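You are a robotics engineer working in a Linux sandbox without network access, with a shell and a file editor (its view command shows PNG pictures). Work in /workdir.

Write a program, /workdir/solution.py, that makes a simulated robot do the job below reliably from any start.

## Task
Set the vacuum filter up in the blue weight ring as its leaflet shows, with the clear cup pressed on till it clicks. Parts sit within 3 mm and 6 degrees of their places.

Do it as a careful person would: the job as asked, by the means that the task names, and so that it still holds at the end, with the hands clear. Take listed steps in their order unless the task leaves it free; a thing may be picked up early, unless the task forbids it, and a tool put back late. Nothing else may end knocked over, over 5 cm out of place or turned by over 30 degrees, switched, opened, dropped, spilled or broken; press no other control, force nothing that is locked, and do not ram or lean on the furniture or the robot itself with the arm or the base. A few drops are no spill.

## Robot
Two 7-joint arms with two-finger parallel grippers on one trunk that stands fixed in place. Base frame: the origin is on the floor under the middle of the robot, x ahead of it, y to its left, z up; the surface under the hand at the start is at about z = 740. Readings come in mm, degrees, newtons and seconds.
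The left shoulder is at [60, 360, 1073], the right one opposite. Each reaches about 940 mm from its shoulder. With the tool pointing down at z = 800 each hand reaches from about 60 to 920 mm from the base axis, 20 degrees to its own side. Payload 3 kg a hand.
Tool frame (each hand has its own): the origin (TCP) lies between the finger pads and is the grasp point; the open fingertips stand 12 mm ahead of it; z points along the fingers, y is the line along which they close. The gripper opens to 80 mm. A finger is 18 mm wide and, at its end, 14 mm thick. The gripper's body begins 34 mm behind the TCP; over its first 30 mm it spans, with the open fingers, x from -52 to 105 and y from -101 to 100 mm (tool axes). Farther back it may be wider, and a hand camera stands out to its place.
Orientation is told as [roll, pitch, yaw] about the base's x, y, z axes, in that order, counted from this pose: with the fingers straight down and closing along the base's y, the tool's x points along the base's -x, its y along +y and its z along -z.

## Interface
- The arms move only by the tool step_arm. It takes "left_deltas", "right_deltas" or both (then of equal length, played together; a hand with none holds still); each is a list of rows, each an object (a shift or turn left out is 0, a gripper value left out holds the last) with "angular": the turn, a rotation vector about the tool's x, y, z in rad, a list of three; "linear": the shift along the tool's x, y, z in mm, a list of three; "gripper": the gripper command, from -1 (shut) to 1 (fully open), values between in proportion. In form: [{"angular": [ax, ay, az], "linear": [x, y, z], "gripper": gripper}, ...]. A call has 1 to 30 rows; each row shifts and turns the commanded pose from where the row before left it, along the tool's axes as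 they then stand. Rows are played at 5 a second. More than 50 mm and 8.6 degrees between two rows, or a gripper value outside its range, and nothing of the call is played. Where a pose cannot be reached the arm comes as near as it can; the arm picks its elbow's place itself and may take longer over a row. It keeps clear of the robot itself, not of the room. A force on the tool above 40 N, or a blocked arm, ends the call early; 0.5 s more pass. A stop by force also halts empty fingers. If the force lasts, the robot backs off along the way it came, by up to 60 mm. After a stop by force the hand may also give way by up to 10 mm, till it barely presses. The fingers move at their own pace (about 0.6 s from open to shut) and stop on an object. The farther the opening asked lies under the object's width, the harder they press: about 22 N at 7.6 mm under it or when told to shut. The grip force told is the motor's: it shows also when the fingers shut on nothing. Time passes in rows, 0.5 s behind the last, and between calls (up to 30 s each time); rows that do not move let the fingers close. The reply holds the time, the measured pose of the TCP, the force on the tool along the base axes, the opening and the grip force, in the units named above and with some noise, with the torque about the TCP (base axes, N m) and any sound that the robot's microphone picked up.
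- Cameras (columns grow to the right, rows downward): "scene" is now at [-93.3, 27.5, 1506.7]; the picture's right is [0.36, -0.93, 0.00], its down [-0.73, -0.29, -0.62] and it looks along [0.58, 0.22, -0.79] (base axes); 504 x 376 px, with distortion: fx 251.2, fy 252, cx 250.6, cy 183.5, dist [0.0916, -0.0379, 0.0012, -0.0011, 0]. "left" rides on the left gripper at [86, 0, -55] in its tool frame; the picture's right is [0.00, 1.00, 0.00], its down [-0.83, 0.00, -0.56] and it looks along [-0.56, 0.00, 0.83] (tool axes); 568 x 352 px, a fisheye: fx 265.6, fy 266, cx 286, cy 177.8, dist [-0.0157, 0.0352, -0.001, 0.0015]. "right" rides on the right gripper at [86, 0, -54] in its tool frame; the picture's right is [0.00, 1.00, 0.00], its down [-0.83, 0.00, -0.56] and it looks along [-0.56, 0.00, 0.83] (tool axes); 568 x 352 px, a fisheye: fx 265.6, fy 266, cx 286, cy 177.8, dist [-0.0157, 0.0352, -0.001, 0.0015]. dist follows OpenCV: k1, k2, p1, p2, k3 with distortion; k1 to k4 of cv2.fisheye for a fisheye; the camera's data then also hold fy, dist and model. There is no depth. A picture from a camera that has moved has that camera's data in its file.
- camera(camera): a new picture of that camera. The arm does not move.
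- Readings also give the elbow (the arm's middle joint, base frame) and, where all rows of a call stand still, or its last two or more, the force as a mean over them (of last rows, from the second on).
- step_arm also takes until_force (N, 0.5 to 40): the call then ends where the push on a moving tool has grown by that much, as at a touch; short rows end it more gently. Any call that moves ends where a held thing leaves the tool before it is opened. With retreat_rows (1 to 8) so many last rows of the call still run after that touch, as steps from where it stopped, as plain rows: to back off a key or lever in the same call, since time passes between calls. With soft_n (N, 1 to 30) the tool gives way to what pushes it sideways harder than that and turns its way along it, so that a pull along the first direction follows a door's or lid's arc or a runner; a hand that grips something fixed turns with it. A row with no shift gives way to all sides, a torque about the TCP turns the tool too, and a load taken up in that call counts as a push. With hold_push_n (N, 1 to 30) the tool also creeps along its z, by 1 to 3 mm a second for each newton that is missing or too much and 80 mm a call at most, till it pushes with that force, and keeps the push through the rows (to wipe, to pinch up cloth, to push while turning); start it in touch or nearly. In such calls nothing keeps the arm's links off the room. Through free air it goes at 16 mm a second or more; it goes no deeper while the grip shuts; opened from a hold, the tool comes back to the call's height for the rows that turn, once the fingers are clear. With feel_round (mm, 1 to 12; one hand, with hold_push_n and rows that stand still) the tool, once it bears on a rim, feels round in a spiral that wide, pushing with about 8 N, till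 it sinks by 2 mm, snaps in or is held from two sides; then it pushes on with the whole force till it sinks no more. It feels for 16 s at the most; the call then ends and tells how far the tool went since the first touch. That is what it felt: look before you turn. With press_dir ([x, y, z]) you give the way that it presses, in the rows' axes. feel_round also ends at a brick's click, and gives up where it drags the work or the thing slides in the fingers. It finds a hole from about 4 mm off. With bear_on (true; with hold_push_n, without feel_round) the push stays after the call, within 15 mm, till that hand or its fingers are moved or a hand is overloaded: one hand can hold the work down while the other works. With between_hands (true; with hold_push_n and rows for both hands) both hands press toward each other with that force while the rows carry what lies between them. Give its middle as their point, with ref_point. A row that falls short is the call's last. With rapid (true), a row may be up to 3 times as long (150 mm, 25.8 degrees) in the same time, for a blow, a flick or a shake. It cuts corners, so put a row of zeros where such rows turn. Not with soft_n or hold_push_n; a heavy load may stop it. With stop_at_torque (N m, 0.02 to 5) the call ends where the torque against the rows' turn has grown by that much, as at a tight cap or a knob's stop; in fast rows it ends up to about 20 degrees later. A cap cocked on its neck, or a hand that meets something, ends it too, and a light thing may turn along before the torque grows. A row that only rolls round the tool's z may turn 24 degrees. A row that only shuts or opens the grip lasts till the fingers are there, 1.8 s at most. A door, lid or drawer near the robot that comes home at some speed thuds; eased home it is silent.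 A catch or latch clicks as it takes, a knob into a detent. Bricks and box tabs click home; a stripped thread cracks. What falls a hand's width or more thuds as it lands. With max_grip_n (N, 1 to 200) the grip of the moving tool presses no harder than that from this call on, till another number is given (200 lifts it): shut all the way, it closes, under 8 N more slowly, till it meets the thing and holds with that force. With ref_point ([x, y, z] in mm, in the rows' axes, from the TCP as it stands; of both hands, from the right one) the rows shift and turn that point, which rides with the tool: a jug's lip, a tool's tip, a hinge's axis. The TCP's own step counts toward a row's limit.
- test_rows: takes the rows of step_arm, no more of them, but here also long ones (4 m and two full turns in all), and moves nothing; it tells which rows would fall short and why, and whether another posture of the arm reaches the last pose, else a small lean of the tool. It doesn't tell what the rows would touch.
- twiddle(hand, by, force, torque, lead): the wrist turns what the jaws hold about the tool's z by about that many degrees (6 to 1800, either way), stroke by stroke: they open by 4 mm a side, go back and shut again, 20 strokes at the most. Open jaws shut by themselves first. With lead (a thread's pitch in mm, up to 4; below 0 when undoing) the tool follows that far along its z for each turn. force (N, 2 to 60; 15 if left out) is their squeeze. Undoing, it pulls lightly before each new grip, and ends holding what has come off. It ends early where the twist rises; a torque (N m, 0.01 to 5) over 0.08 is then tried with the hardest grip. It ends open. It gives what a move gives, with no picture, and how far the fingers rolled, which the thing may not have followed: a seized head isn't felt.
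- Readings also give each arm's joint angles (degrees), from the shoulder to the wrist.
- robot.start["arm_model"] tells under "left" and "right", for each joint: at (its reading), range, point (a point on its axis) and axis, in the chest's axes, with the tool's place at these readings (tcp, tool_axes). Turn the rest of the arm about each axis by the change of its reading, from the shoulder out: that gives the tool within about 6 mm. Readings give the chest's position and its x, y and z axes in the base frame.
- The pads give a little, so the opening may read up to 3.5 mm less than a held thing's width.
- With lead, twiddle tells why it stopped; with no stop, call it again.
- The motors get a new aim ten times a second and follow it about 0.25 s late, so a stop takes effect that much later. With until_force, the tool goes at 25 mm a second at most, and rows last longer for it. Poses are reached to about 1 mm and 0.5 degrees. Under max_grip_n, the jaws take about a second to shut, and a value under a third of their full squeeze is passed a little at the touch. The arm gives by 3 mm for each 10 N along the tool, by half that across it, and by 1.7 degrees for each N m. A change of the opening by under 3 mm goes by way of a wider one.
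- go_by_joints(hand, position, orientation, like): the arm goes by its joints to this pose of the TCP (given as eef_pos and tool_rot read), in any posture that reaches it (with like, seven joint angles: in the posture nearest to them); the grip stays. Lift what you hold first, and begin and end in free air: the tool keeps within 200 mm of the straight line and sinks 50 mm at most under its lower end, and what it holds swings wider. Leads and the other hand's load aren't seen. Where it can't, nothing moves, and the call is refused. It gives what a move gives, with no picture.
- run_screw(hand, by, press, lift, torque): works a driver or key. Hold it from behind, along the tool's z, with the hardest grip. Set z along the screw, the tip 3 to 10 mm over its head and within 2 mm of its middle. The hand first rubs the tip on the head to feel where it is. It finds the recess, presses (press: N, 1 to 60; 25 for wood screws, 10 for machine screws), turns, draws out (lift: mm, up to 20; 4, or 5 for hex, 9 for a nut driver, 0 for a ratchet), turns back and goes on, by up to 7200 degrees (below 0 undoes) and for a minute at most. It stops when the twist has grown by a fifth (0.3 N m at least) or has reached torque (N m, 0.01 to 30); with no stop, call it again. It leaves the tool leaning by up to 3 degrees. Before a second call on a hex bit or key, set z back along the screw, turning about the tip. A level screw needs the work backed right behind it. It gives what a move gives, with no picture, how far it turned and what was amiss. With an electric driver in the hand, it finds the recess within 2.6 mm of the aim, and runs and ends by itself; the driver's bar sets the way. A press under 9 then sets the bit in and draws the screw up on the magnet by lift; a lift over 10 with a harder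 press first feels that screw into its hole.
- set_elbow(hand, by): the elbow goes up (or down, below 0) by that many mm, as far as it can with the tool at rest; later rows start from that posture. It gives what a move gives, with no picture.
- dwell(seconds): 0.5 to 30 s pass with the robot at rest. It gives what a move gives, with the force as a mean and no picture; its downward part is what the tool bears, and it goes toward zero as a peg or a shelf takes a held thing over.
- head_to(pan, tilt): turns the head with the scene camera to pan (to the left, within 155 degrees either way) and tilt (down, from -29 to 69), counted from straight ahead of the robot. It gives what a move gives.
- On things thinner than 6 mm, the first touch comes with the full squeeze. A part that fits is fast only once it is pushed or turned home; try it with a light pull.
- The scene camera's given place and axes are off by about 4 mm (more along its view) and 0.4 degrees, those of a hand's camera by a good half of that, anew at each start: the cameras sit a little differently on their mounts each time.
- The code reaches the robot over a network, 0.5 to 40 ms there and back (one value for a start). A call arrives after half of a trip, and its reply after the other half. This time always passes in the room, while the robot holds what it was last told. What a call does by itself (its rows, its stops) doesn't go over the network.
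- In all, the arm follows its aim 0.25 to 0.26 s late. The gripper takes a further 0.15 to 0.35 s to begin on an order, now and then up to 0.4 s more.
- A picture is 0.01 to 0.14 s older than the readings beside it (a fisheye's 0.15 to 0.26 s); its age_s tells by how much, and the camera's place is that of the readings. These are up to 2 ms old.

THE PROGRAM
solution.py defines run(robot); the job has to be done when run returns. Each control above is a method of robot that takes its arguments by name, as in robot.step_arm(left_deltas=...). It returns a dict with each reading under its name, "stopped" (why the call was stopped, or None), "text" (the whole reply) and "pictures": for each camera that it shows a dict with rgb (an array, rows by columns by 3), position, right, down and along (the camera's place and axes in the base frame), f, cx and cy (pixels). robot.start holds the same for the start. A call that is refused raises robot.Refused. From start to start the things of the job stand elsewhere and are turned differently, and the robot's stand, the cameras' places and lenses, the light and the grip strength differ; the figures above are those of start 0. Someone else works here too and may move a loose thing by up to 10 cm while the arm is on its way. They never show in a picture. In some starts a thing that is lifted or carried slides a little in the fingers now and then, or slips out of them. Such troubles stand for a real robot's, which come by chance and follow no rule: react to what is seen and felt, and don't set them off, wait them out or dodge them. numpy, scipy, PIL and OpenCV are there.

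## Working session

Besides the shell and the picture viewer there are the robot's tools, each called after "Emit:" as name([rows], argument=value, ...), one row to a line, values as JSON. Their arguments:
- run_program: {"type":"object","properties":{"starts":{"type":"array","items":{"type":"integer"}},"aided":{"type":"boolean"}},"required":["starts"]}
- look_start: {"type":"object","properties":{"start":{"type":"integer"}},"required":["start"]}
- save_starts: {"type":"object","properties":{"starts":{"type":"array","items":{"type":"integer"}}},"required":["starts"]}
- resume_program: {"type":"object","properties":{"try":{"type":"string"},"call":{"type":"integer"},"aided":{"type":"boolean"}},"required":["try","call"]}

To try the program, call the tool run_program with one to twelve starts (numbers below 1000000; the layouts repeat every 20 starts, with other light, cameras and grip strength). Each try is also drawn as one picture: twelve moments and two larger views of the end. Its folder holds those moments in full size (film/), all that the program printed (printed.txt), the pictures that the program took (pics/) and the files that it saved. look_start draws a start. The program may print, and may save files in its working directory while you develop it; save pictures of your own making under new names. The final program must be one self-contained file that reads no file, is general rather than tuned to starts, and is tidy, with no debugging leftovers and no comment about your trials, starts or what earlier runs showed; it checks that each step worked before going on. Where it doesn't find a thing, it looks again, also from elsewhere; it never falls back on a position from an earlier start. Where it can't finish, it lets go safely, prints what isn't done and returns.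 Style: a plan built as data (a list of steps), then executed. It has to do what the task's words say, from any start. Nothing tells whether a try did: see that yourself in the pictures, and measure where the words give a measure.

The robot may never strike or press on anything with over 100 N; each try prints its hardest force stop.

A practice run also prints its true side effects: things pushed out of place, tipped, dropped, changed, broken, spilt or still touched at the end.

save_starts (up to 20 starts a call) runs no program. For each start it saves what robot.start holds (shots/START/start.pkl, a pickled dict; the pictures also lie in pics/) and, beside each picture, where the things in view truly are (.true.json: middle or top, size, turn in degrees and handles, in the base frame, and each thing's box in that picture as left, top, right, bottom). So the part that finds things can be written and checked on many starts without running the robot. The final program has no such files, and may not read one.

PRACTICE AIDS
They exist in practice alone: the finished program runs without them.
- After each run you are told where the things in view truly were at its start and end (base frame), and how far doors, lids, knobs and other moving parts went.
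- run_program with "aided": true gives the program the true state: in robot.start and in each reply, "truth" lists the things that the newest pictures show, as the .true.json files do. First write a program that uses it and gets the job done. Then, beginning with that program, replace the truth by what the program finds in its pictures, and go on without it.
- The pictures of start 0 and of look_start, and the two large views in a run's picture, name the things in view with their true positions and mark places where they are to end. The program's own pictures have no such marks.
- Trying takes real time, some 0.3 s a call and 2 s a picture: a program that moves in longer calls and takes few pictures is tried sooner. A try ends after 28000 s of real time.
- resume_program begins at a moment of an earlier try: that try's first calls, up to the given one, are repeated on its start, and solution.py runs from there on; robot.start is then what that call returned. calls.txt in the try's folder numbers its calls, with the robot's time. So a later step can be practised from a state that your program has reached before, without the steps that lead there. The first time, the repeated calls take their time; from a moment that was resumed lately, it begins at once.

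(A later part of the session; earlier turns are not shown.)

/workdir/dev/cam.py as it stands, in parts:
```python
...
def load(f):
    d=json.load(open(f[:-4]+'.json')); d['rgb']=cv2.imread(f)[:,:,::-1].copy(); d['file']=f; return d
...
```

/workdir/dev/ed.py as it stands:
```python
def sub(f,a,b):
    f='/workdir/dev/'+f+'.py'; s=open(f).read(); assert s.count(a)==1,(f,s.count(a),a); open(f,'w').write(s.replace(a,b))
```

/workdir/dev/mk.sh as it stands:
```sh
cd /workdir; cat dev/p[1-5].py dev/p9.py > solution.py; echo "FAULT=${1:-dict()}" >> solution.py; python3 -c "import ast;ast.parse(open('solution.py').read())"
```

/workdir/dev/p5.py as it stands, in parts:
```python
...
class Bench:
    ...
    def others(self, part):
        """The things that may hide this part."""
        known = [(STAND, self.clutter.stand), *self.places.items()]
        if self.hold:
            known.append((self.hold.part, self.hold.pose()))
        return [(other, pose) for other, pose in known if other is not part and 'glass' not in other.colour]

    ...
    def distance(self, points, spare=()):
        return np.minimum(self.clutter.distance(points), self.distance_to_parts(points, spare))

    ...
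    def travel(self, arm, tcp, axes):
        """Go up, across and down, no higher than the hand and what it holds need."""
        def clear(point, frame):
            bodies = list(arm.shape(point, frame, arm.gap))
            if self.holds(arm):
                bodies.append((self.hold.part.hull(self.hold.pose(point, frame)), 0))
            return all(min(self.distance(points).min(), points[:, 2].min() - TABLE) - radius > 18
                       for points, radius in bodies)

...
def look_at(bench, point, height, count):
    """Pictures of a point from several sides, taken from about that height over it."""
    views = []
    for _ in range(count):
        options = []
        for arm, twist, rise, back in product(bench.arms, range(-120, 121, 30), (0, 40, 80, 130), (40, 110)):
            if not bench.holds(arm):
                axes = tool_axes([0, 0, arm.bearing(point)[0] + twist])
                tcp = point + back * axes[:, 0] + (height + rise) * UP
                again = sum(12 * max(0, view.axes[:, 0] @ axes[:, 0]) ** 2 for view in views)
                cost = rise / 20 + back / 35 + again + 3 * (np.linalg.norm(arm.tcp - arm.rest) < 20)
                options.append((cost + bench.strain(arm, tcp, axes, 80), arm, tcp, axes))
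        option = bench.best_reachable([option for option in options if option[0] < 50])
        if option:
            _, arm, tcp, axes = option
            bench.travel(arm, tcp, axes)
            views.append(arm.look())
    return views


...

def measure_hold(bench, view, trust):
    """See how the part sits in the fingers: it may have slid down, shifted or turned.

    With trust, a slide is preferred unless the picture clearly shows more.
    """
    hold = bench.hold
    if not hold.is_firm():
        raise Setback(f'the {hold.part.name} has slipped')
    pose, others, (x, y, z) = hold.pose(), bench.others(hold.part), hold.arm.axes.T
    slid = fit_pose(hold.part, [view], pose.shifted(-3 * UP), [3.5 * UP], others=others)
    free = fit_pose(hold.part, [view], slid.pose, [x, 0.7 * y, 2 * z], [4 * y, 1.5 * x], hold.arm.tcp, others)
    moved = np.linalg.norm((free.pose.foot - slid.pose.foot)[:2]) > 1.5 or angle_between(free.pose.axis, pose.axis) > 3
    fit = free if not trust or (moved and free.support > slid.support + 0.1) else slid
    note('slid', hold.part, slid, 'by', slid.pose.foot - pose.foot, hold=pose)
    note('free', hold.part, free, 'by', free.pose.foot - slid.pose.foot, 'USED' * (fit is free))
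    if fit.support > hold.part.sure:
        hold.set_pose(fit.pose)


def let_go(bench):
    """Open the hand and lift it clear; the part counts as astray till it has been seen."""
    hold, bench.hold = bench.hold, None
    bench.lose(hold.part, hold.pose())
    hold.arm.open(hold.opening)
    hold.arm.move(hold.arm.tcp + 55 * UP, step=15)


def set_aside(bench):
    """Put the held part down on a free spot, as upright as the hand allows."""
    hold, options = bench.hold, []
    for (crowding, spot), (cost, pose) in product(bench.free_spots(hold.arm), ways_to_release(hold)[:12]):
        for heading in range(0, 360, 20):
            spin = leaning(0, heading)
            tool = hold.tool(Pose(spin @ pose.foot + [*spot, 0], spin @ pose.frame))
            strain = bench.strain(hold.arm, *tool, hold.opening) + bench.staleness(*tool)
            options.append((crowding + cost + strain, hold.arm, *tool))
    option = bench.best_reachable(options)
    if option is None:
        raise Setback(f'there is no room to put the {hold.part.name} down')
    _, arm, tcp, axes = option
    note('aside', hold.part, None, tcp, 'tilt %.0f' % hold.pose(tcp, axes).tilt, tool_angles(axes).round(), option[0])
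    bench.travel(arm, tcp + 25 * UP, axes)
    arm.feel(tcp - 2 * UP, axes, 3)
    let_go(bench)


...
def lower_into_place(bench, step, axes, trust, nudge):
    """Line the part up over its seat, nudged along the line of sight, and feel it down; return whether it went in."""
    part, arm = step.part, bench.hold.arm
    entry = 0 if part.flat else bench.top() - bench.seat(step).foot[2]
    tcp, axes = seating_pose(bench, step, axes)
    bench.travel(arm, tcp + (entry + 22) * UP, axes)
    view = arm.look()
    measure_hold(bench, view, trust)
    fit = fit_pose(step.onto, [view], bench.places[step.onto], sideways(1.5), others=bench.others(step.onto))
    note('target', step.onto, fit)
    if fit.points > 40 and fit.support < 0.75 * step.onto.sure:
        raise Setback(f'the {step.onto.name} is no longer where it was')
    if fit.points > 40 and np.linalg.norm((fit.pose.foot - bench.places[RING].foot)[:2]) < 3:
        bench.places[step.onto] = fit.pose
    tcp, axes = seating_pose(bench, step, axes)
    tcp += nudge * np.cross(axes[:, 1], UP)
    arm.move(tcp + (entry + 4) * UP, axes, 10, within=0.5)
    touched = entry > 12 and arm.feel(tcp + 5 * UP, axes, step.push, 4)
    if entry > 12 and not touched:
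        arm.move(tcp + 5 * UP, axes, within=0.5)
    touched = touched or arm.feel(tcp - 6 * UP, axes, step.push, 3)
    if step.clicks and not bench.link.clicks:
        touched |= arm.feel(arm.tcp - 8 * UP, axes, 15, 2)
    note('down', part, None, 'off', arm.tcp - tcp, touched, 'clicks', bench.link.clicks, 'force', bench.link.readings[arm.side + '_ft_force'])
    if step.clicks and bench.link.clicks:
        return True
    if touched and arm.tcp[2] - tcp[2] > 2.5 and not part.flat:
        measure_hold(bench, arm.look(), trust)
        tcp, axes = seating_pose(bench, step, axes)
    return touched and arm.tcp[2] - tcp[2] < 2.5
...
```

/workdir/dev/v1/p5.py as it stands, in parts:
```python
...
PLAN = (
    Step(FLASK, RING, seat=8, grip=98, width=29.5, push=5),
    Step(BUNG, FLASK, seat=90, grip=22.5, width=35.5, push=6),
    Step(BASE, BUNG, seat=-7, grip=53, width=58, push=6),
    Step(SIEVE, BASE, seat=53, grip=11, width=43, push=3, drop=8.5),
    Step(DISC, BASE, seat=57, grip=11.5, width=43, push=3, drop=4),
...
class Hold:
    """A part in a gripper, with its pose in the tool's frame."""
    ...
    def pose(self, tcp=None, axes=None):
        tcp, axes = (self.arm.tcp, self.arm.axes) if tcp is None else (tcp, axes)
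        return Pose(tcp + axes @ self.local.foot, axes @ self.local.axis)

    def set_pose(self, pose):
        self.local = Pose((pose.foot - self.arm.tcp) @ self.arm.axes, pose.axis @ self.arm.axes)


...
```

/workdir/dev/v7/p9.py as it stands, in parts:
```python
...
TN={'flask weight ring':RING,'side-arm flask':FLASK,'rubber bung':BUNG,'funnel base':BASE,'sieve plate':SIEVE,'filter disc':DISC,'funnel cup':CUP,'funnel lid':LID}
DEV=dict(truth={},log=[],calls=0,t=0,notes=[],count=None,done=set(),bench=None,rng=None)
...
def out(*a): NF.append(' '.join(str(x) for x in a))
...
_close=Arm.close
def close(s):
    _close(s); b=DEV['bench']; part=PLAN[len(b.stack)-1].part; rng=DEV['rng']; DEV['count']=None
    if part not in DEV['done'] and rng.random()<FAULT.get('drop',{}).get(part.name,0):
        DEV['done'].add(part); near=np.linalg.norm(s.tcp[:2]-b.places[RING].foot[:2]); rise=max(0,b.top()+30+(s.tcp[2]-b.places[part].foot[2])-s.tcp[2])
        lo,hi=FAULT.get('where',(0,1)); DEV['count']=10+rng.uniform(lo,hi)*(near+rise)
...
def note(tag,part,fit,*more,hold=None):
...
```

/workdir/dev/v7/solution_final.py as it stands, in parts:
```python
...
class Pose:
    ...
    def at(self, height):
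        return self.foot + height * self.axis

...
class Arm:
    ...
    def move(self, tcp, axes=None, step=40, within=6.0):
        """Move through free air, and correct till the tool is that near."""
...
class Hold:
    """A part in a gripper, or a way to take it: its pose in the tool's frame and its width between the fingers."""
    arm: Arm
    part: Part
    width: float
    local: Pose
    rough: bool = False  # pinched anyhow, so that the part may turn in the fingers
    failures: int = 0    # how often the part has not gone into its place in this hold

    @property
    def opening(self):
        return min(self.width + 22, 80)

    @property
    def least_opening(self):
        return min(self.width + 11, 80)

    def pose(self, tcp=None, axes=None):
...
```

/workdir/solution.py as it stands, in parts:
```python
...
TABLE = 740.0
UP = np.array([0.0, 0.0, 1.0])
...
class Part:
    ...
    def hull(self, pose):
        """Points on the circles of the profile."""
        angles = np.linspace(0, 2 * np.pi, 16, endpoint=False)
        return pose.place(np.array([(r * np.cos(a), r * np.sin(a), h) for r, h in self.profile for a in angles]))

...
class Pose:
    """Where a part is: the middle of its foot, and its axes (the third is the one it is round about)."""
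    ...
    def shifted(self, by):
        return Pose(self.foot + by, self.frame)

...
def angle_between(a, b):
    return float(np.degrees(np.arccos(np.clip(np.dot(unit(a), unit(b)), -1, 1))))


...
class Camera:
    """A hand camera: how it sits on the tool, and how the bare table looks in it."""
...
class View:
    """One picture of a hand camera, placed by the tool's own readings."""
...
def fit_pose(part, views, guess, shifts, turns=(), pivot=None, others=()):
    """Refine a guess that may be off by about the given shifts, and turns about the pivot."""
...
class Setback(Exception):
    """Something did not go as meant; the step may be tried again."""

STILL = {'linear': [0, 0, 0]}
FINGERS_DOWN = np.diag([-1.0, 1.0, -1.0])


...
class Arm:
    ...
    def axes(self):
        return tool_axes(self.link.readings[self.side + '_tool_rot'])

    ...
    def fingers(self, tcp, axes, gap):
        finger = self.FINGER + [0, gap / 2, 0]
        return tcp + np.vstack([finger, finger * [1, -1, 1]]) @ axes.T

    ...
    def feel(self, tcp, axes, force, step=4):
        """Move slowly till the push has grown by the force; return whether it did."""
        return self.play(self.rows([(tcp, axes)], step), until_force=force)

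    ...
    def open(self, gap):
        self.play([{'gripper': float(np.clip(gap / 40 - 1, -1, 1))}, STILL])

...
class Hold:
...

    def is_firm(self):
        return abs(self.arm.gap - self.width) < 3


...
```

```bash
cd /workdir/dev; grep -A12 "slid .*cup" ../runs/037_start136/notes.txt | cut -c1-200 | head -30; python3 - <<'E'
from ed import sub
sub('p4','''    def is_firm(self):
''','''    def slack(self, axes):
        """How far the part may slide down before it leaves the fingers, with the tool so turned."""
        tcp = np.zeros(3)
        top = self.part.hull(self.pose(tcp, axes))[:, 2].max()
        return float(np.clip(top - self.arm.fingers(tcp, axes, self.width)[:, 2].min(), 4, 35))

    def headroom(self, axes):
        """The room to keep under the part, so that it passes over things even if it has slid."""
        return max(HEADROOM, self.slack(axes) + 10)

    def is_firm(self):
''')
sub('p4','''STILL = {'linear': [0, 0, 0]}
''','''STILL = {'linear': [0, 0, 0]}
HEADROOM = 22
''')
sub('p5','''                bodies.append((self.hold.part.hull(self.hold.pose(point, frame)), 0))
            return all(min(self.distance(points).min(), points[:, 2].min() - TABLE) - radius > 18
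''','''                sunk = point - (self.hold.headroom(frame) - HEADROOM) * UP
                bodies.append((self.hold.part.hull(self.hold.pose(sunk, frame)), 0))
            return all(min(self.distance(points).min(), points[:, 2].min() - TABLE) - radius > HEADROOM - 4
''')
sub('p5','''    bench.travel(arm, tcp + (entry + 22) * UP, axes)
''','''    bench.travel(arm, tcp + (entry + bench.hold.headroom(axes)) * UP, axes)
''')
sub('p5','''    bench.travel(arm, tcp + 25 * UP, axes)
    arm.feel(tcp - 2 * UP, axes, 3)
''','''    bench.travel(arm, tcp + hold.headroom(axes) * UP, axes)
    arm.feel(tcp - 2 * UP, axes, 3)
''')
s=open('p5.py').read()
a=s.index('def measure_hold'); b=s.index('def let_go')
s=s[:a]+'''def fit_held(bench, view, guess, trust):
    """The held part's pose near the guess. With trust, a slide is preferred unless the picture clearly shows more."""
    part, arm = bench.hold.part, bench.hold.arm
    others, (x, y, z) = bench.others(part), arm.axes.T
    slid = fit_pose(part, [view], guess, [3.5 * UP], others=others)
    free = fit_pose(part, [view], slid.pose, [x, 0.7 * y, 2 * z], [4 * y, 1.5 * x], arm.tcp, others)
    moved = np.linalg.norm((free.pose.foot - slid.pose.foot)[:2]) > 1.5 or angle_between(free.pose.axis, guess.axis) > 3
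    return free if not trust or (moved and free.support > slid.support + 0.1) else slid


def measure_hold(bench, view, trust):
    """See how the part sits in the fingers: it may have slid down, shifted or turned."""
    hold = bench.hold
    if not hold.is_firm():
        raise Setback(f'the {hold.part.name} has slipped')
    fit, *lower = (fit_held(bench, view, hold.pose().shifted(-drop * UP), trust)
                   for drop in np.arange(3, hold.slack(hold.arm.axes), 10))
    note('slid', hold.part, fit, 'by', fit.pose.foot - hold.pose().foot, [(round(f.support, 2), (f.pose.foot - hold.pose().foot)) for f in lower], hold=hold.pose())
    for other in lower:
        if other.support > fit.support + 0.1:
            fit = other
    if fit.support > hold.part.sure:
        hold.set_pose(fit.pose)


'''+s[b:]
open('p5.py','w').write(s)
E
sh mk.sh; cp ../solution.py /tmp/cur.py; python3 fin.py; cat > /tmp/reg.py <<'E'
import sys,glob,pickle
sys.path.insert(0,'/tmp')
from cur import *
from types import SimpleNamespace as NS
P={p.name:p for p in TN.values()}
class A(Arm):
    def __init__(s,e): s.side=e['hand']; s.link=NS(readings={s.side+'_eef_pos':e['pos'],s.side+'_tool_rot':e['rot'],s.side+'_finger_gap':e['gap']})
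n=0
for f in sorted(glob.glob(sys.argv[1])):
    for e in pickle.load(open(f,'rb')):
        for tag,name,foot,frame,h in e['notes']:
            if tag!='slid' or P[name].flat: continue
            cam=Camera(); cam.error=e['error']; cam.table_rgb=e['table']; arm=A(e)
            v=View(cam,e['pic'],arm.tcp,arm.axes,arm.gap); part=P[name]
            hold=Hold(arm,part,arm.gap,None); hold.set_pose(Pose(*h))
            oth=[(P[k],Pose(*q)) for k,q in e['places'].items() if k!=name and 'glass' not in P[k].colour]
            b=NS(hold=hold,others=lambda p:oth)
            drops=np.arange(3,hold.slack(arm.axes),10)
            if len(drops)<2: continue
            fits=[fit_held(b,v,hold.pose().shifted(-d*UP),True) for d in drops]; n+=1
            if max(x.support for x in fits[1:])>fits[0].support-0.05:
                print(f[14:26],name,round(hold.slack(arm.axes)),[(round(x.support,2),x.pose.foot-hold.pose().foot) for x in fits],flush=True)
print(n)
E
(timeout 280 python3 /tmp/reg.py '/workdir/runs/03[56]*/log.pkl' > /tmp/r1 2>&1 & timeout 280 python3 /tmp/reg.py '/workdir/runs/03[7-9]*/log.pkl' >/tmp/r2 2>&1; wait); cat /tmp/r1 /tmp/r2
```

```text
 611 v97  slid     cup         sup 0.26/227 foot [491.9 -22.3 909.7] tilt 0.5 err [ 0.6  0.7 13.9] ttilt 0 holderr [ 0.6  0.7 19.8] by [ 0.   0.  -5.9]
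 611 v97  free     cup         sup 0.29/227 foot [491.5 -22.4 910.1] tilt 0.2 err [ 0.6  0.5 14.3] ttilt 0 by [-0.4 -0.1  0.4] 
 611 v97  target   funnel base sup 0.57/217 foot [490.7 -22.6 831. ] tilt 0.0 err [-0.3 -0.6 -0.2] ttilt 0
   [call 612 t 1227] ['heard: snap'] None [380.1, 499.7, 1080.7] [489.9, -22.3, 952.7]
 616 v97  down     cup         off [ 2.2  1.2 19.1] True clicks 1 force [0.0, 0.2, 1.8]
 620 v98  placed   cup         sup 0.81/309 foot [491.  -21.5 881.7] tilt 0.2 err [ 0.1 -0.5 -0.1] ttilt 0 true [491. -21. 916.] off [ 0.4  1.1 -0.3]
 624 v98  grasp    lid         direct_holds left cost 3.6 [ -0.   0. -40.] lean 0 15
 628 v99  look     lid         sup 0.98/217 foot [373.9  98.3 740. ] tilt 0.0 err [-0.1  0.3  0.6] ttilt 0
 632 v100 look     lid         sup 0.80/199 foot [373.8  98.6 740. ] tilt 0.0 err [-0.2  0.6  0.6] ttilt 0
 645 v101 slid     lid         sup 0.93/102 foot [492.4 -19.  971.2] tilt 0.1 err [ 0.4 -0.  -0.2] ttilt 0 holderr [ 0.4 -0.   0.8] by [ 0.  0. -1.]
 645 v101 free     lid         sup 0.95/100 foot [492.3 -18.8 971.8] tilt 0.9 err [0.2 0.4 0.4] ttilt 0 by [-0.1  0.3  0.7] 
 645 v101 target   cup         sup 0.74/264 foot [491. -21. 882.] tilt 0.0 err [ 0.  -0.   0.2] ttilt 0
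 650 v101 down     lid         off [-0.3  0.5 -0.8] True clicks 1 force [0.5, 0.1, 0.6]
1654 lines; longest 120
035_start200 flask 17 [(0.68, array([0. , 0. , 0.6])), (0.68, array([0. , 0. , 0.4]))]
035_start201 cup 30 [(0.42, array([0. , 0. , 1.9])), (0.3, array([ 0. ,  0. , -9.1])), (0.43, array([ -3.6,  -4. , -25.7]))]
035_start203 flask 17 [(0.74, array([0. , 0. , 0.4])), (0.74, array([0. , 0. , 0.3]))]
035_start209 flask 17 [(0.75, array([0. , 0. , 0.4])), (0.71, array([0. , 0. , 0.1]))]
036_start210 flask 17 [(0.77, array([0. , 0. , 0.7])), (0.78, array([0. , 0. , 0.7]))]
036_start210 cup 30 [(0.28, array([0. , 0. , 1.8])), (0.23, array([ 0. ,  0. , -9.2])), (0.3, array([  0. ,   0. , -34.6]))]
036_start211 bung 16 [(0.83, array([0. , 0. , 0.6])), (0.83, array([0. , 0. , 0.6]))]
036_start211 lid 14 [(0.82, array([ 0. ,  0. , -1.2])), (0.83, array([ 0. ,  0. , -1.2]))]
036_start214 flask 17 [(0.64, array([0. , 0. , 0.4])), (0.62, array([0. , 0. , 0.4]))]
036_start215 cup 29 [(0.45, array([0. , 0. , 0.9])), (0.5, array([-0.3,  0.8, -2.5])), (0.47, array([  0.5,  -2.4, -33. ]))]
036_start216 flask 17 [(0.75, array([0. , 0. , 0.6])), (0.76, array([0. , 0. , 0.6]))]
036_start217 flask 17 [(0.71, array([0. , 0. , 0.4])), (0.7, array([0. , 0. , 0.4]))]
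036_start218 flask 16 [(0.69, array([0. , 0. , 0.7])), (0.7, array([0. , 0. , 0.6]))]
82
037_start130 flask 17 [(0.77, array([0. , 0. , 0.2])), (0.77, array([0. , 0. , 0.2]))]
1
```

```bash
cd /workdir/dev; python3 - <<'E'
from ed import sub
sub('p4','''    failures: int = 0    # how often the part has not gone into its place in this hold
''','''    failures: int = 0    # how often the part has not gone into its place in this hold
    slid: float = 0.0    # how far the pictures show it to have slid down
''')
sub('p5','''    fit, *lower = (fit_held(bench, view, hold.pose().shifted(-drop * UP), trust)
                   for drop in np.arange(3, hold.slack(hold.arm.axes), 10))
''','''    drops = np.arange(3 - 10 * round(hold.slid / 10), hold.slack(hold.arm.axes), 10)
    fit, *lower = (fit_held(bench, view, hold.pose().shifted(-drop * UP), trust) for drop in sorted(drops, key=abs))
''')
sub('p5','''    for other in lower:
        if other.support > fit.support + 0.1:
            fit = other
    if fit.support > hold.part.sure:
        hold.set_pose(fit.pose)
''','''    for other in lower:
        if other.support > fit.support + 0.1:
            fit = other
    if fit.support > hold.part.sure:
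        hold.slid = max(0.0, hold.slid + hold.pose().foot[2] - fit.pose.foot[2])
        hold.set_pose(fit.pose)
''')
s=open('p5.py').read().replace('*lower','*farther').replace('in lower:','in farther:').replace('in lower]','in farther]'); open('p5.py','w').write(s)
sub('p5','''    arm.move(tcp + (entry + 4) * UP, axes, 10, within=0.5)
    touched = entry > 12 and arm.feel(tcp + 5 * UP, axes, step.push, 4)
    if entry > 12 and not touched:
        arm.move(tcp + 5 * UP, axes, within=0.5)
    touched = touched or arm.feel(tcp - 6 * UP, axes, step.push, 3)
''','''    arm.move(np.r_[tcp[:2], arm.tcp[2]], axes, 10, within=1.5)
    for rise in (entry + 4, 5) if entry > 12 else (entry + 4,):
        touched = arm.feel(tcp + rise * UP, axes, max(step.push, 5), 4)
        if touched:
            break
        arm.move(tcp + rise * UP, axes, within=0.5)
    touched = touched or arm.feel(tcp - (6 + bench.hold.slid) * UP, axes, step.push, 3)
''')
sub('p5','''    """Pictures of a point from several sides, taken from about that height over it."""
    views = []
''','''    """Pictures of a point from several sides, taken from about that height over it.

    Parts that have left their places together may still stand on one another, so the hand keeps above them.
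    """
    if len(bench.astray) > 1:
        height = max(height, *(bench.places[part].at(part.height)[2] + 40 - point[2] for part in bench.astray))
    views = []
''')
# harness: a slide in the fingers that the program is not told of
sub('p9','''def close(s):
    _close(s); b=DEV['bench']; part=PLAN[len(b.stack)-1].part; rng=DEV['rng']; DEV['count']=None
''','''_take=take
def take(bench,hold,pose):
    DEV['slide']=0; _take(bench,hold,pose); hold.set_pose(hold.pose().shifted(DEV['slide']*UP))
def close(s):
    b=DEV['bench']; part=PLAN[len(b.stack)-1].part; rng=DEV['rng']; DEV['count']=None
    if part.name in FAULT.get('slide',{}) and ('slide',part) not in DEV['done']:
        DEV['done'].add(('slide',part)); DEV['slide']=d=rng.uniform(*FAULT['slide'][part.name]); s.move(s.tcp+d*UP,step=10,within=.6); out('   INJECT slide',part.name,round(d,1))
    _close(s)
''')
E
grep -n "entry" p5.py; python3 -c "
import numpy as np
print(894-882, 831+59.6-831-51, 740+8+90-7+57+6-(740+8+90-7+51))"; sh mk.sh "dict(slide={'cup':(17,25),'flask':(6,12),'bung':(4,9),'lid':(5,11),'funnel base':(3,6)})"
```

```text
204:    return max(found, key=lambda entry: entry[0] + entry[1].support)[1]
252:    for _, xy in sorted(found, key=lambda entry: -entry[0]):
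628:    entry = 0 if part.flat else bench.top() - bench.seat(step).foot[2]
630:    bench.travel(arm, tcp + (entry + bench.hold.headroom(axes)) * UP, axes)
642:    for rise in (entry + 4, 5) if entry > 12 else (entry + 4,):
12 8.600000000000023 12
```

Emit:
run_program(starts=[245,210,201,215,136,164], aided=true)

```text
start 245: the program ran to its end; ended at 644 s after 464 calls; force stops 0; side effects: none; picture: runs/051_start245/film.png
truly, at the start (base frame, mm): flask weight ring middle [434.0, -120.0, 753.0], turned 11.0 degrees; side-arm flask middle [576.0, -68.0, 792.0], turned 144.0 degrees; rubber bung middle [287.0, -148.0, 751.0], turned 5.0 degrees; funnel base middle [592.0, -287.0, 776.0], turned -99.0 degrees; sieve plate middle [515.0, -275.0, 792.0], turned -99.0 degrees; filter disc middle [441.0, -263.0, 793.0], turned -99.0 degrees; funnel lid middle [311.0, 207.0, 753.0], turned -125.0 degrees; funnel cup middle [393.0, 68.0, 774.0], turned -92.0 degrees; shipping label middle [515.0, -500.0, 815.0], turned -90.0 degrees; pump vane middle [475.0, 230.0, 771.0], turned -90.0 degrees; tails jar middle [420.0, -375.0, 761.0], turned -90.0 degrees; pump vane middle [522.0, 230.0, 771.0], turned -90.0 degrees; slotted rotor middle [574.0, 230.0, 782.0], turned -90.0 degrees; exhaust poppet middle [426.0, 230.0, 757.0], turned -90.0 degrees; main jar middle [390.0, -455.0, 761.0], turned -90.0 degrees; label feeder middle [541.0, -500.0, 777.0], turned -90.0 degrees
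truly, at the end (base frame, mm): flask weight ring middle [434.0, -120.0, 753.0], turned 11.0 degrees; side-arm flask middle [432.0, -119.0, 800.0], turned 143.0 degrees; rubber bung middle [434.0, -120.0, 849.0], turned 68.0 degrees; funnel base middle [434.0, -120.0, 861.0], turned -90.0 degrees; sieve plate middle [433.0, -120.0, 886.0], turned -81.0 degrees; filter disc middle [434.0, -121.0, 891.0], turned -108.0 degrees; funnel lid middle [434.0, -120.0, 956.0], turned -136.0 degrees; funnel cup middle [434.0, -120.0, 916.0], turned -103.0 degrees; shipping label middle [515.0, -500.0, 815.0], turned -90.0 degrees; heads jar middle [390.0, -535.0, 761.0], turned -90.0 degrees; main jar middle [390.0, -455.0, 761.0], turned -90.0 degrees; brass thumb nut middle [395.0, 465.0, 748.0], turned -90.0 degrees; inlet strainer middle [330.0, 440.0, 752.0], turned -90.0 degrees; cold pack middle [305.0, -490.0, 751.0], turned -90.0 degrees; stator cover middle [370.0, 580.0, 750.0], turned -90.0 degrees; brass thumb nut middle [395.0, 405.0, 748.0], turned -90.0 degrees
truly, parts that move: brown carton left wall turns from 90 (shut) to 0 (open) degrees: 2 at the start, 2 to 2 on the way, 2 at the end; brown carton left bottom flap turns from 90 (shut) to 0 (open) degrees: 0 at the start, 0 to 0 on the way, 0 at the end
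Setback: the flask is no longer where it was
Setback: the left hand has lost what it held
The vacuum filter is set up.

start 210: the program ran to its end; ended at 417 s after 313 calls; force stops 0; side effects: none; picture: runs/051_start210/film.png
truly, at the start (base frame, mm): flask weight ring middle [570.0, -49.0, 753.0], turned 89.0 degrees; side-arm flask middle [476.0, 161.0, 792.0], turned -50.0 degrees; rubber bung middle [367.0, 144.0, 751.0], turned -139.0 degrees; funnel base middle [538.0, -215.0, 776.0], turned -105.0 degrees; sieve plate middle [462.0, -196.0, 792.0], turned -105.0 degrees; filter disc middle [390.0, -176.0, 793.0], turned -105.0 degrees; funnel lid middle [360.0, -37.0, 753.0], turned -128.0 degrees; funnel cup middle [320.0, 246.0, 774.0], turned -95.0 degrees; slotted rotor middle [574.0, 280.0, 782.0], turned -90.0 degrees; pump vane middle [522.0, 280.0, 771.0], turned -90.0 degrees; shipping label middle [515.0, -450.0, 815.0], turned -90.0 degrees; pump vane middle [475.0, 280.0, 771.0], turned -90.0 degrees; rotor stand middle [500.0, 280.0, 753.0], turned -90.0 degrees; exhaust poppet middle [426.0, 280.0, 757.0], turned -90.0 degrees; label feeder middle [541.0, -450.0, 777.0], turned -90.0 degrees; tails jar middle [420.0, -325.0, 761.0], turned -90.0 degrees
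truly, at the end (base frame, mm): flask weight ring middle [570.0, -49.0, 753.0], turned 89.0 degrees; side-arm flask middle [572.0, -51.0, 800.0], turned -61.0 degrees; rubber bung middle [570.0, -49.0, 849.0], turned -157.0 degrees; funnel base middle [569.0, -49.0, 861.0], turned -94.0 degrees; sieve plate middle [570.0, -48.0, 886.0], turned -95.0 degrees; filter disc middle [569.0, -49.0, 891.0], turned -95.0 degrees; funnel lid middle [570.0, -49.0, 956.0], turned -138.0 degrees; funnel cup middle [569.0, -49.0, 916.0], turned -100.0 degrees; shipping label middle [515.0, -450.0, 815.0], turned -90.0 degrees; heads jar middle [390.0, -485.0, 761.0], turned -90.0 degrees; inlet strainer middle [330.0, 490.0, 752.0], turned -90.0 degrees; brass thumb nut middle [395.0, 515.0, 748.0], turned -90.0 degrees; brass thumb nut middle [395.0, 455.0, 748.0], turned -90.0 degrees; main jar middle [390.0, -405.0, 761.0], turned -90.0 degrees; exhaust cap middle [330.0, 410.0, 755.0], turned -90.0 degrees; cold pack middle [305.0, -440.0, 751.0], turned -90.0 degrees
truly, parts that move: brown carton left wall turns from 90 (shut) to 0 (open) degrees: 2 at the start, 2 to 2 on the way, 2 at the end; brown carton left bottom flap turns from 90 (shut) to 0 (open) degrees: 0 at the start, 0 to 0 on the way, 0 at the end
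The vacuum filter is set up.

start 201: the program ran to its end; ended at 425 s after 322 calls; force stops 0; side effects: none; picture: runs/051_start201/film.png
truly, at the start (base frame, mm): flask weight ring middle [515.0, -54.0, 753.0], turned 176.0 degrees; side-arm flask middle [415.0, 103.0, 792.0], turned -68.0 degrees; rubber bung middle [311.0, -136.0, 751.0], turned 44.0 degrees; funnel base middle [589.0, -205.0, 776.0], turned -73.0 degrees; sieve plate middle [515.0, -228.0, 792.0], turned -73.0 degrees; filter disc middle [443.0, -251.0, 793.0], turned -73.0 degrees; funnel lid middle [340.0, 205.0, 753.0], turned 132.0 degrees; funnel cup middle [332.0, -44.0, 774.0], turned -104.0 degrees; slotted rotor middle [574.0, 280.0, 782.0], turned -90.0 degrees; shipping label middle [515.0, -450.0, 815.0], turned -90.0 degrees; funnel stand middle [515.0, -228.0, 765.0], turned -73.0 degrees; pump vane middle [522.0, 280.0, 771.0], turned -90.0 degrees; pump vane middle [475.0, 280.0, 771.0], turned -90.0 degrees; vacuum filter leaflet middle [777.0, -33.0, 873.0], turned -87.0 degrees; label feeder middle [541.0, -450.0, 777.0], turned -90.0 degrees; rotor stand middle [500.0, 280.0, 753.0], turned -90.0 degrees
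truly, at the end (base frame, mm): flask weight ring middle [515.0, -54.0, 753.0], turned 176.0 degrees; side-arm flask middle [515.0, -56.0, 800.0], turned -78.0 degrees; rubber bung middle [515.0, -54.0, 849.0], turned 55.0 degrees; funnel base middle [515.0, -54.0, 861.0], turned -63.0 degrees; sieve plate middle [514.0, -54.0, 886.0], turned -62.0 degrees; filter disc middle [515.0, -54.0, 891.0], turned -72.0 degrees; funnel lid middle [515.0, -54.0, 956.0], turned 112.0 degrees; funnel cup middle [515.0, -54.0, 916.0], turned -114.0 degrees; shipping label middle [515.0, -450.0, 815.0], turned -90.0 degrees; heads jar middle [390.0, -485.0, 761.0], turned -90.0 degrees; inlet strainer middle [330.0, 490.0, 752.0], turned -90.0 degrees; brass thumb nut middle [395.0, 515.0, 748.0], turned -90.0 degrees; main jar middle [390.0, -405.0, 761.0], turned -90.0 degrees; brass thumb nut middle [395.0, 455.0, 748.0], turned -90.0 degrees; exhaust cap middle [330.0, 410.0, 755.0], turned -90.0 degrees; cold pack middle [305.0, -440.0, 751.0], turned -90.0 degrees
truly, parts that move: brown carton left wall turns from 90 (shut) to 0 (open) degrees: 2 at the start, 2 to 2 on the way, 2 at the end; brown carton left bottom flap turns from 90 (shut) to 0 (open) degrees: 0 at the start, 0 to 0 on the way, 0 at the end
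The vacuum filter is set up.

start 215: the program ran to its end; ended at 412 s after 313 calls; force stops 0; side effects: none; picture: runs/051_start215/film.png
truly, at the start (base frame, mm): flask weight ring middle [372.0, 24.0, 753.0], turned 88.0 degrees; side-arm flask middle [537.0, 244.0, 792.0], turned -87.0 degrees; rubber bung middle [606.0, -59.0, 751.0], turned -176.0 degrees; funnel base middle [510.0, -132.0, 776.0], turned -91.0 degrees; sieve plate middle [432.0, -131.0, 792.0], turned -91.0 degrees; filter disc middle [357.0, -129.0, 793.0], turned -91.0 degrees; funnel lid middle [399.0, 145.0, 753.0], turned 48.0 degrees; funnel cup middle [524.0, 35.0, 774.0], turned -22.0 degrees; shipping label middle [515.0, -350.0, 815.0], turned -90.0 degrees; label feeder middle [541.0, -350.0, 777.0], turned -90.0 degrees; slotted rotor middle [574.0, 380.0, 782.0], turned -90.0 degrees; pump vane middle [522.0, 380.0, 771.0], turned -90.0 degrees; vacuum filter leaflet middle [787.0, 100.0, 873.0], turned -93.0 degrees; pump vane middle [475.0, 380.0, 771.0], turned -90.0 degrees; tails jar middle [420.0, -225.0, 761.0], turned -90.0 degrees; rotor stand middle [500.0, 380.0, 753.0], turned -90.0 degrees
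truly, at the end (base frame, mm): flask weight ring middle [372.0, 24.0, 753.0], turned 88.0 degrees; side-arm flask middle [371.0, 22.0, 800.0], turned -107.0 degrees; rubber bung middle [372.0, 25.0, 849.0], turned -148.0 degrees; funnel base middle [372.0, 25.0, 861.0], turned -81.0 degrees; filter disc middle [372.0, 24.0, 891.0], turned -82.0 degrees; funnel lid middle [372.0, 24.0, 956.0], turned 57.0 degrees; funnel cup middle [372.0, 25.0, 916.0], turned -12.0 degrees; exhaust cap middle [330.0, 510.0, 755.0], turned -90.0 degrees; drive coupling middle [395.0, 490.0, 750.0], turned -90.0 degrees; brass thumb nut middle [395.0, 555.0, 748.0], turned -90.0 degrees; shipping label middle [515.0, -350.0, 815.0], turned -90.0 degrees; brown carton left wall middle [415.0, -545.0, 748.0], turned to 2.0 degrees (shut 90.0, open 0.0); brown carton left bottom flap middle [328.0, -545.0, 748.0], turned to 0.0 degrees (shut 90.0, open 0.0); heads jar middle [390.0, -385.0, 761.0], turned -90.0 degrees; inlet strainer middle [330.0, 590.0, 752.0], turned -90.0 degrees; exhaust poppet middle [426.0, 380.0, 757.0], turned -90.0 degrees
truly, parts that move: brown carton left wall turns from 90 (shut) to 0 (open) degrees: 2 at the start, 2 to 2 on the way, 2 at the end; brown carton left bottom flap turns from 90 (shut) to 0 (open) degrees: 0 at the start, 0 to 0 on the way, 0 at the end; brown carton front bottom flap turns from 90 (shut) to 0 (open) degrees: 0 at the start, 0 to 0 on the way, 0 at the end; brown carton left top flap turns from 90 (shut) to 0 (open) degrees: 0 at the start, 0 to 0 on the way, 0 at the end
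The vacuum filter is set up.

start 136: the program ran to its end; ended at 497 s after 367 calls; force stops 0; side effects: none; picture: runs/051_start136/film.png
truly, at the start (base frame, mm): flask weight ring middle [490.0, -22.0, 753.0], turned 172.0 degrees; side-arm flask middle [542.0, 134.0, 792.0], turned 24.0 degrees; rubber bung middle [429.0, 179.0, 751.0], turned 55.0 degrees; funnel base middle [447.0, -208.0, 776.0], turned -84.0 degrees; sieve plate middle [370.0, -217.0, 792.0], turned -84.0 degrees; filter disc middle [295.0, -225.0, 793.0], turned -84.0 degrees; funnel lid middle [374.0, 98.0, 753.0], turned -149.0 degrees; funnel cup middle [312.0, -58.0, 774.0], turned -150.0 degrees; slotted rotor middle [574.0, 280.0, 782.0], turned -90.0 degrees; pump vane middle [522.0, 280.0, 771.0], turned -90.0 degrees; tails jar middle [420.0, -325.0, 761.0], turned -90.0 degrees; pump vane middle [475.0, 280.0, 771.0], turned -90.0 degrees; funnel stand middle [370.0, -217.0, 765.0], turned -84.0 degrees; shipping label middle [515.0, -450.0, 815.0], turned -90.0 degrees; rotor stand middle [500.0, 280.0, 753.0], turned -90.0 degrees; exhaust poppet middle [426.0, 280.0, 757.0], turned -90.0 degrees
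truly, at the end (base frame, mm): flask weight ring middle [490.0, -22.0, 753.0], turned 172.0 degrees; side-arm flask middle [492.0, -21.0, 800.0], turned 14.0 degrees; rubber bung middle [491.0, -22.0, 849.0], turned 20.0 degrees; funnel base middle [491.0, -22.0, 861.0], turned -74.0 degrees; filter disc middle [491.0, -22.0, 891.0], turned -71.0 degrees; funnel lid middle [491.0, -21.0, 956.0], turned -148.0 degrees; funnel cup middle [491.0, -22.0, 916.0], turned -140.0 degrees; shipping label middle [515.0, -450.0, 815.0], turned -90.0 degrees; heads jar middle [390.0, -485.0, 761.0], turned -90.0 degrees; brass thumb nut middle [395.0, 515.0, 748.0], turned -90.0 degrees; inlet strainer middle [330.0, 490.0, 752.0], turned -90.0 degrees; brass thumb nut middle [395.0, 455.0, 748.0], turned -90.0 degrees; main jar middle [390.0, -405.0, 761.0], turned -90.0 degrees; exhaust cap middle [330.0, 410.0, 755.0], turned -90.0 degrees; cold pack middle [305.0, -440.0, 751.0], turned -90.0 degrees; pump block middle [490.0, 470.0, 775.0], turned -90.0 degrees
truly, parts that move: brown carton left wall turns from 90 (shut) to 0 (open) degrees: 2 at the start, 2 to 2 on the way, 2 at the end; brown carton left bottom flap turns from 90 (shut) to 0 (open) degrees: 0 at the start, 0 to 0 on the way, 0 at the end
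Setback: the right hand has lost what it held
The vacuum filter is set up.

start 164: the program ran to its end; ended at 625 s after 436 calls; force stops 0; side effects: none; picture: runs/051_start164/film.png
truly, at the start (base frame, mm): flask weight ring middle [316.0, 45.0, 753.0], turned -24.0 degrees; side-arm flask middle [486.0, 38.0, 792.0], turned 51.0 degrees; rubber bung middle [286.0, -118.0, 751.0], turned -86.0 degrees; funnel base middle [585.0, -111.0, 776.0], turned -84.0 degrees; sieve plate middle [508.0, -119.0, 792.0], turned -84.0 degrees; filter disc middle [433.0, -128.0, 793.0], turned -84.0 degrees; funnel lid middle [360.0, 211.0, 753.0], turned 94.0 degrees; funnel cup middle [619.0, 93.0, 774.0], turned 44.0 degrees; slotted rotor middle [574.0, 330.0, 782.0], turned -90.0 degrees; pump vane middle [522.0, 330.0, 771.0], turned -90.0 degrees; pump vane middle [475.0, 330.0, 771.0], turned -90.0 degrees; rotor stand middle [500.0, 330.0, 753.0], turned -90.0 degrees; exhaust poppet middle [426.0, 330.0, 757.0], turned -90.0 degrees; funnel stand middle [508.0, -119.0, 765.0], turned -84.0 degrees; drive coupling middle [395.0, 440.0, 750.0], turned -90.0 degrees; shipping label middle [515.0, -400.0, 815.0], turned -90.0 degrees
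truly, at the end (base frame, mm): flask weight ring middle [316.0, 45.0, 753.0], turned -24.0 degrees; side-arm flask middle [318.0, 47.0, 800.0], turned 61.0 degrees; rubber bung middle [316.0, 45.0, 849.0], turned -106.0 degrees; funnel base middle [315.0, 45.0, 861.0], turned -75.0 degrees; sieve plate middle [314.0, 45.0, 886.0], turned -74.0 degrees; filter disc middle [316.0, 45.0, 891.0], turned -74.0 degrees; funnel lid middle [315.0, 45.0, 956.0], turned 64.0 degrees; funnel cup middle [315.0, 45.0, 916.0], turned 34.0 degrees; shipping label middle [515.0, -400.0, 815.0], turned -90.0 degrees; heads jar middle [390.0, -435.0, 761.0], turned -90.0 degrees; exhaust cap middle [330.0, 460.0, 755.0], turned -90.0 degrees; brass thumb nut middle [395.0, 505.0, 748.0], turned -90.0 degrees; inlet strainer middle [330.0, 540.0, 752.0], turned -90.0 degrees; drive coupling middle [395.0, 440.0, 750.0], turned -90.0 degrees; brass thumb nut middle [395.0, 565.0, 748.0], turned -90.0 degrees; pump block middle [490.0, 520.0, 775.0], turned -90.0 degrees
truly, parts that move: brown carton left wall turns from 90 (shut) to 0 (open) degrees: 2 at the start, 2 to 2 on the way, 2 at the end; brown carton left bottom flap turns from 90 (shut) to 0 (open) degrees: 0 at the start, 0 to 0 on the way, 0 at the end; brown carton front bottom flap turns from 90 (shut) to 0 (open) degrees: 0 at the start, 0 to 0 on the way, 0 at the end
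Setback: the bung is no longer where it was
Setback: the left hand has lost what it held
The vacuum filter is set up.
```

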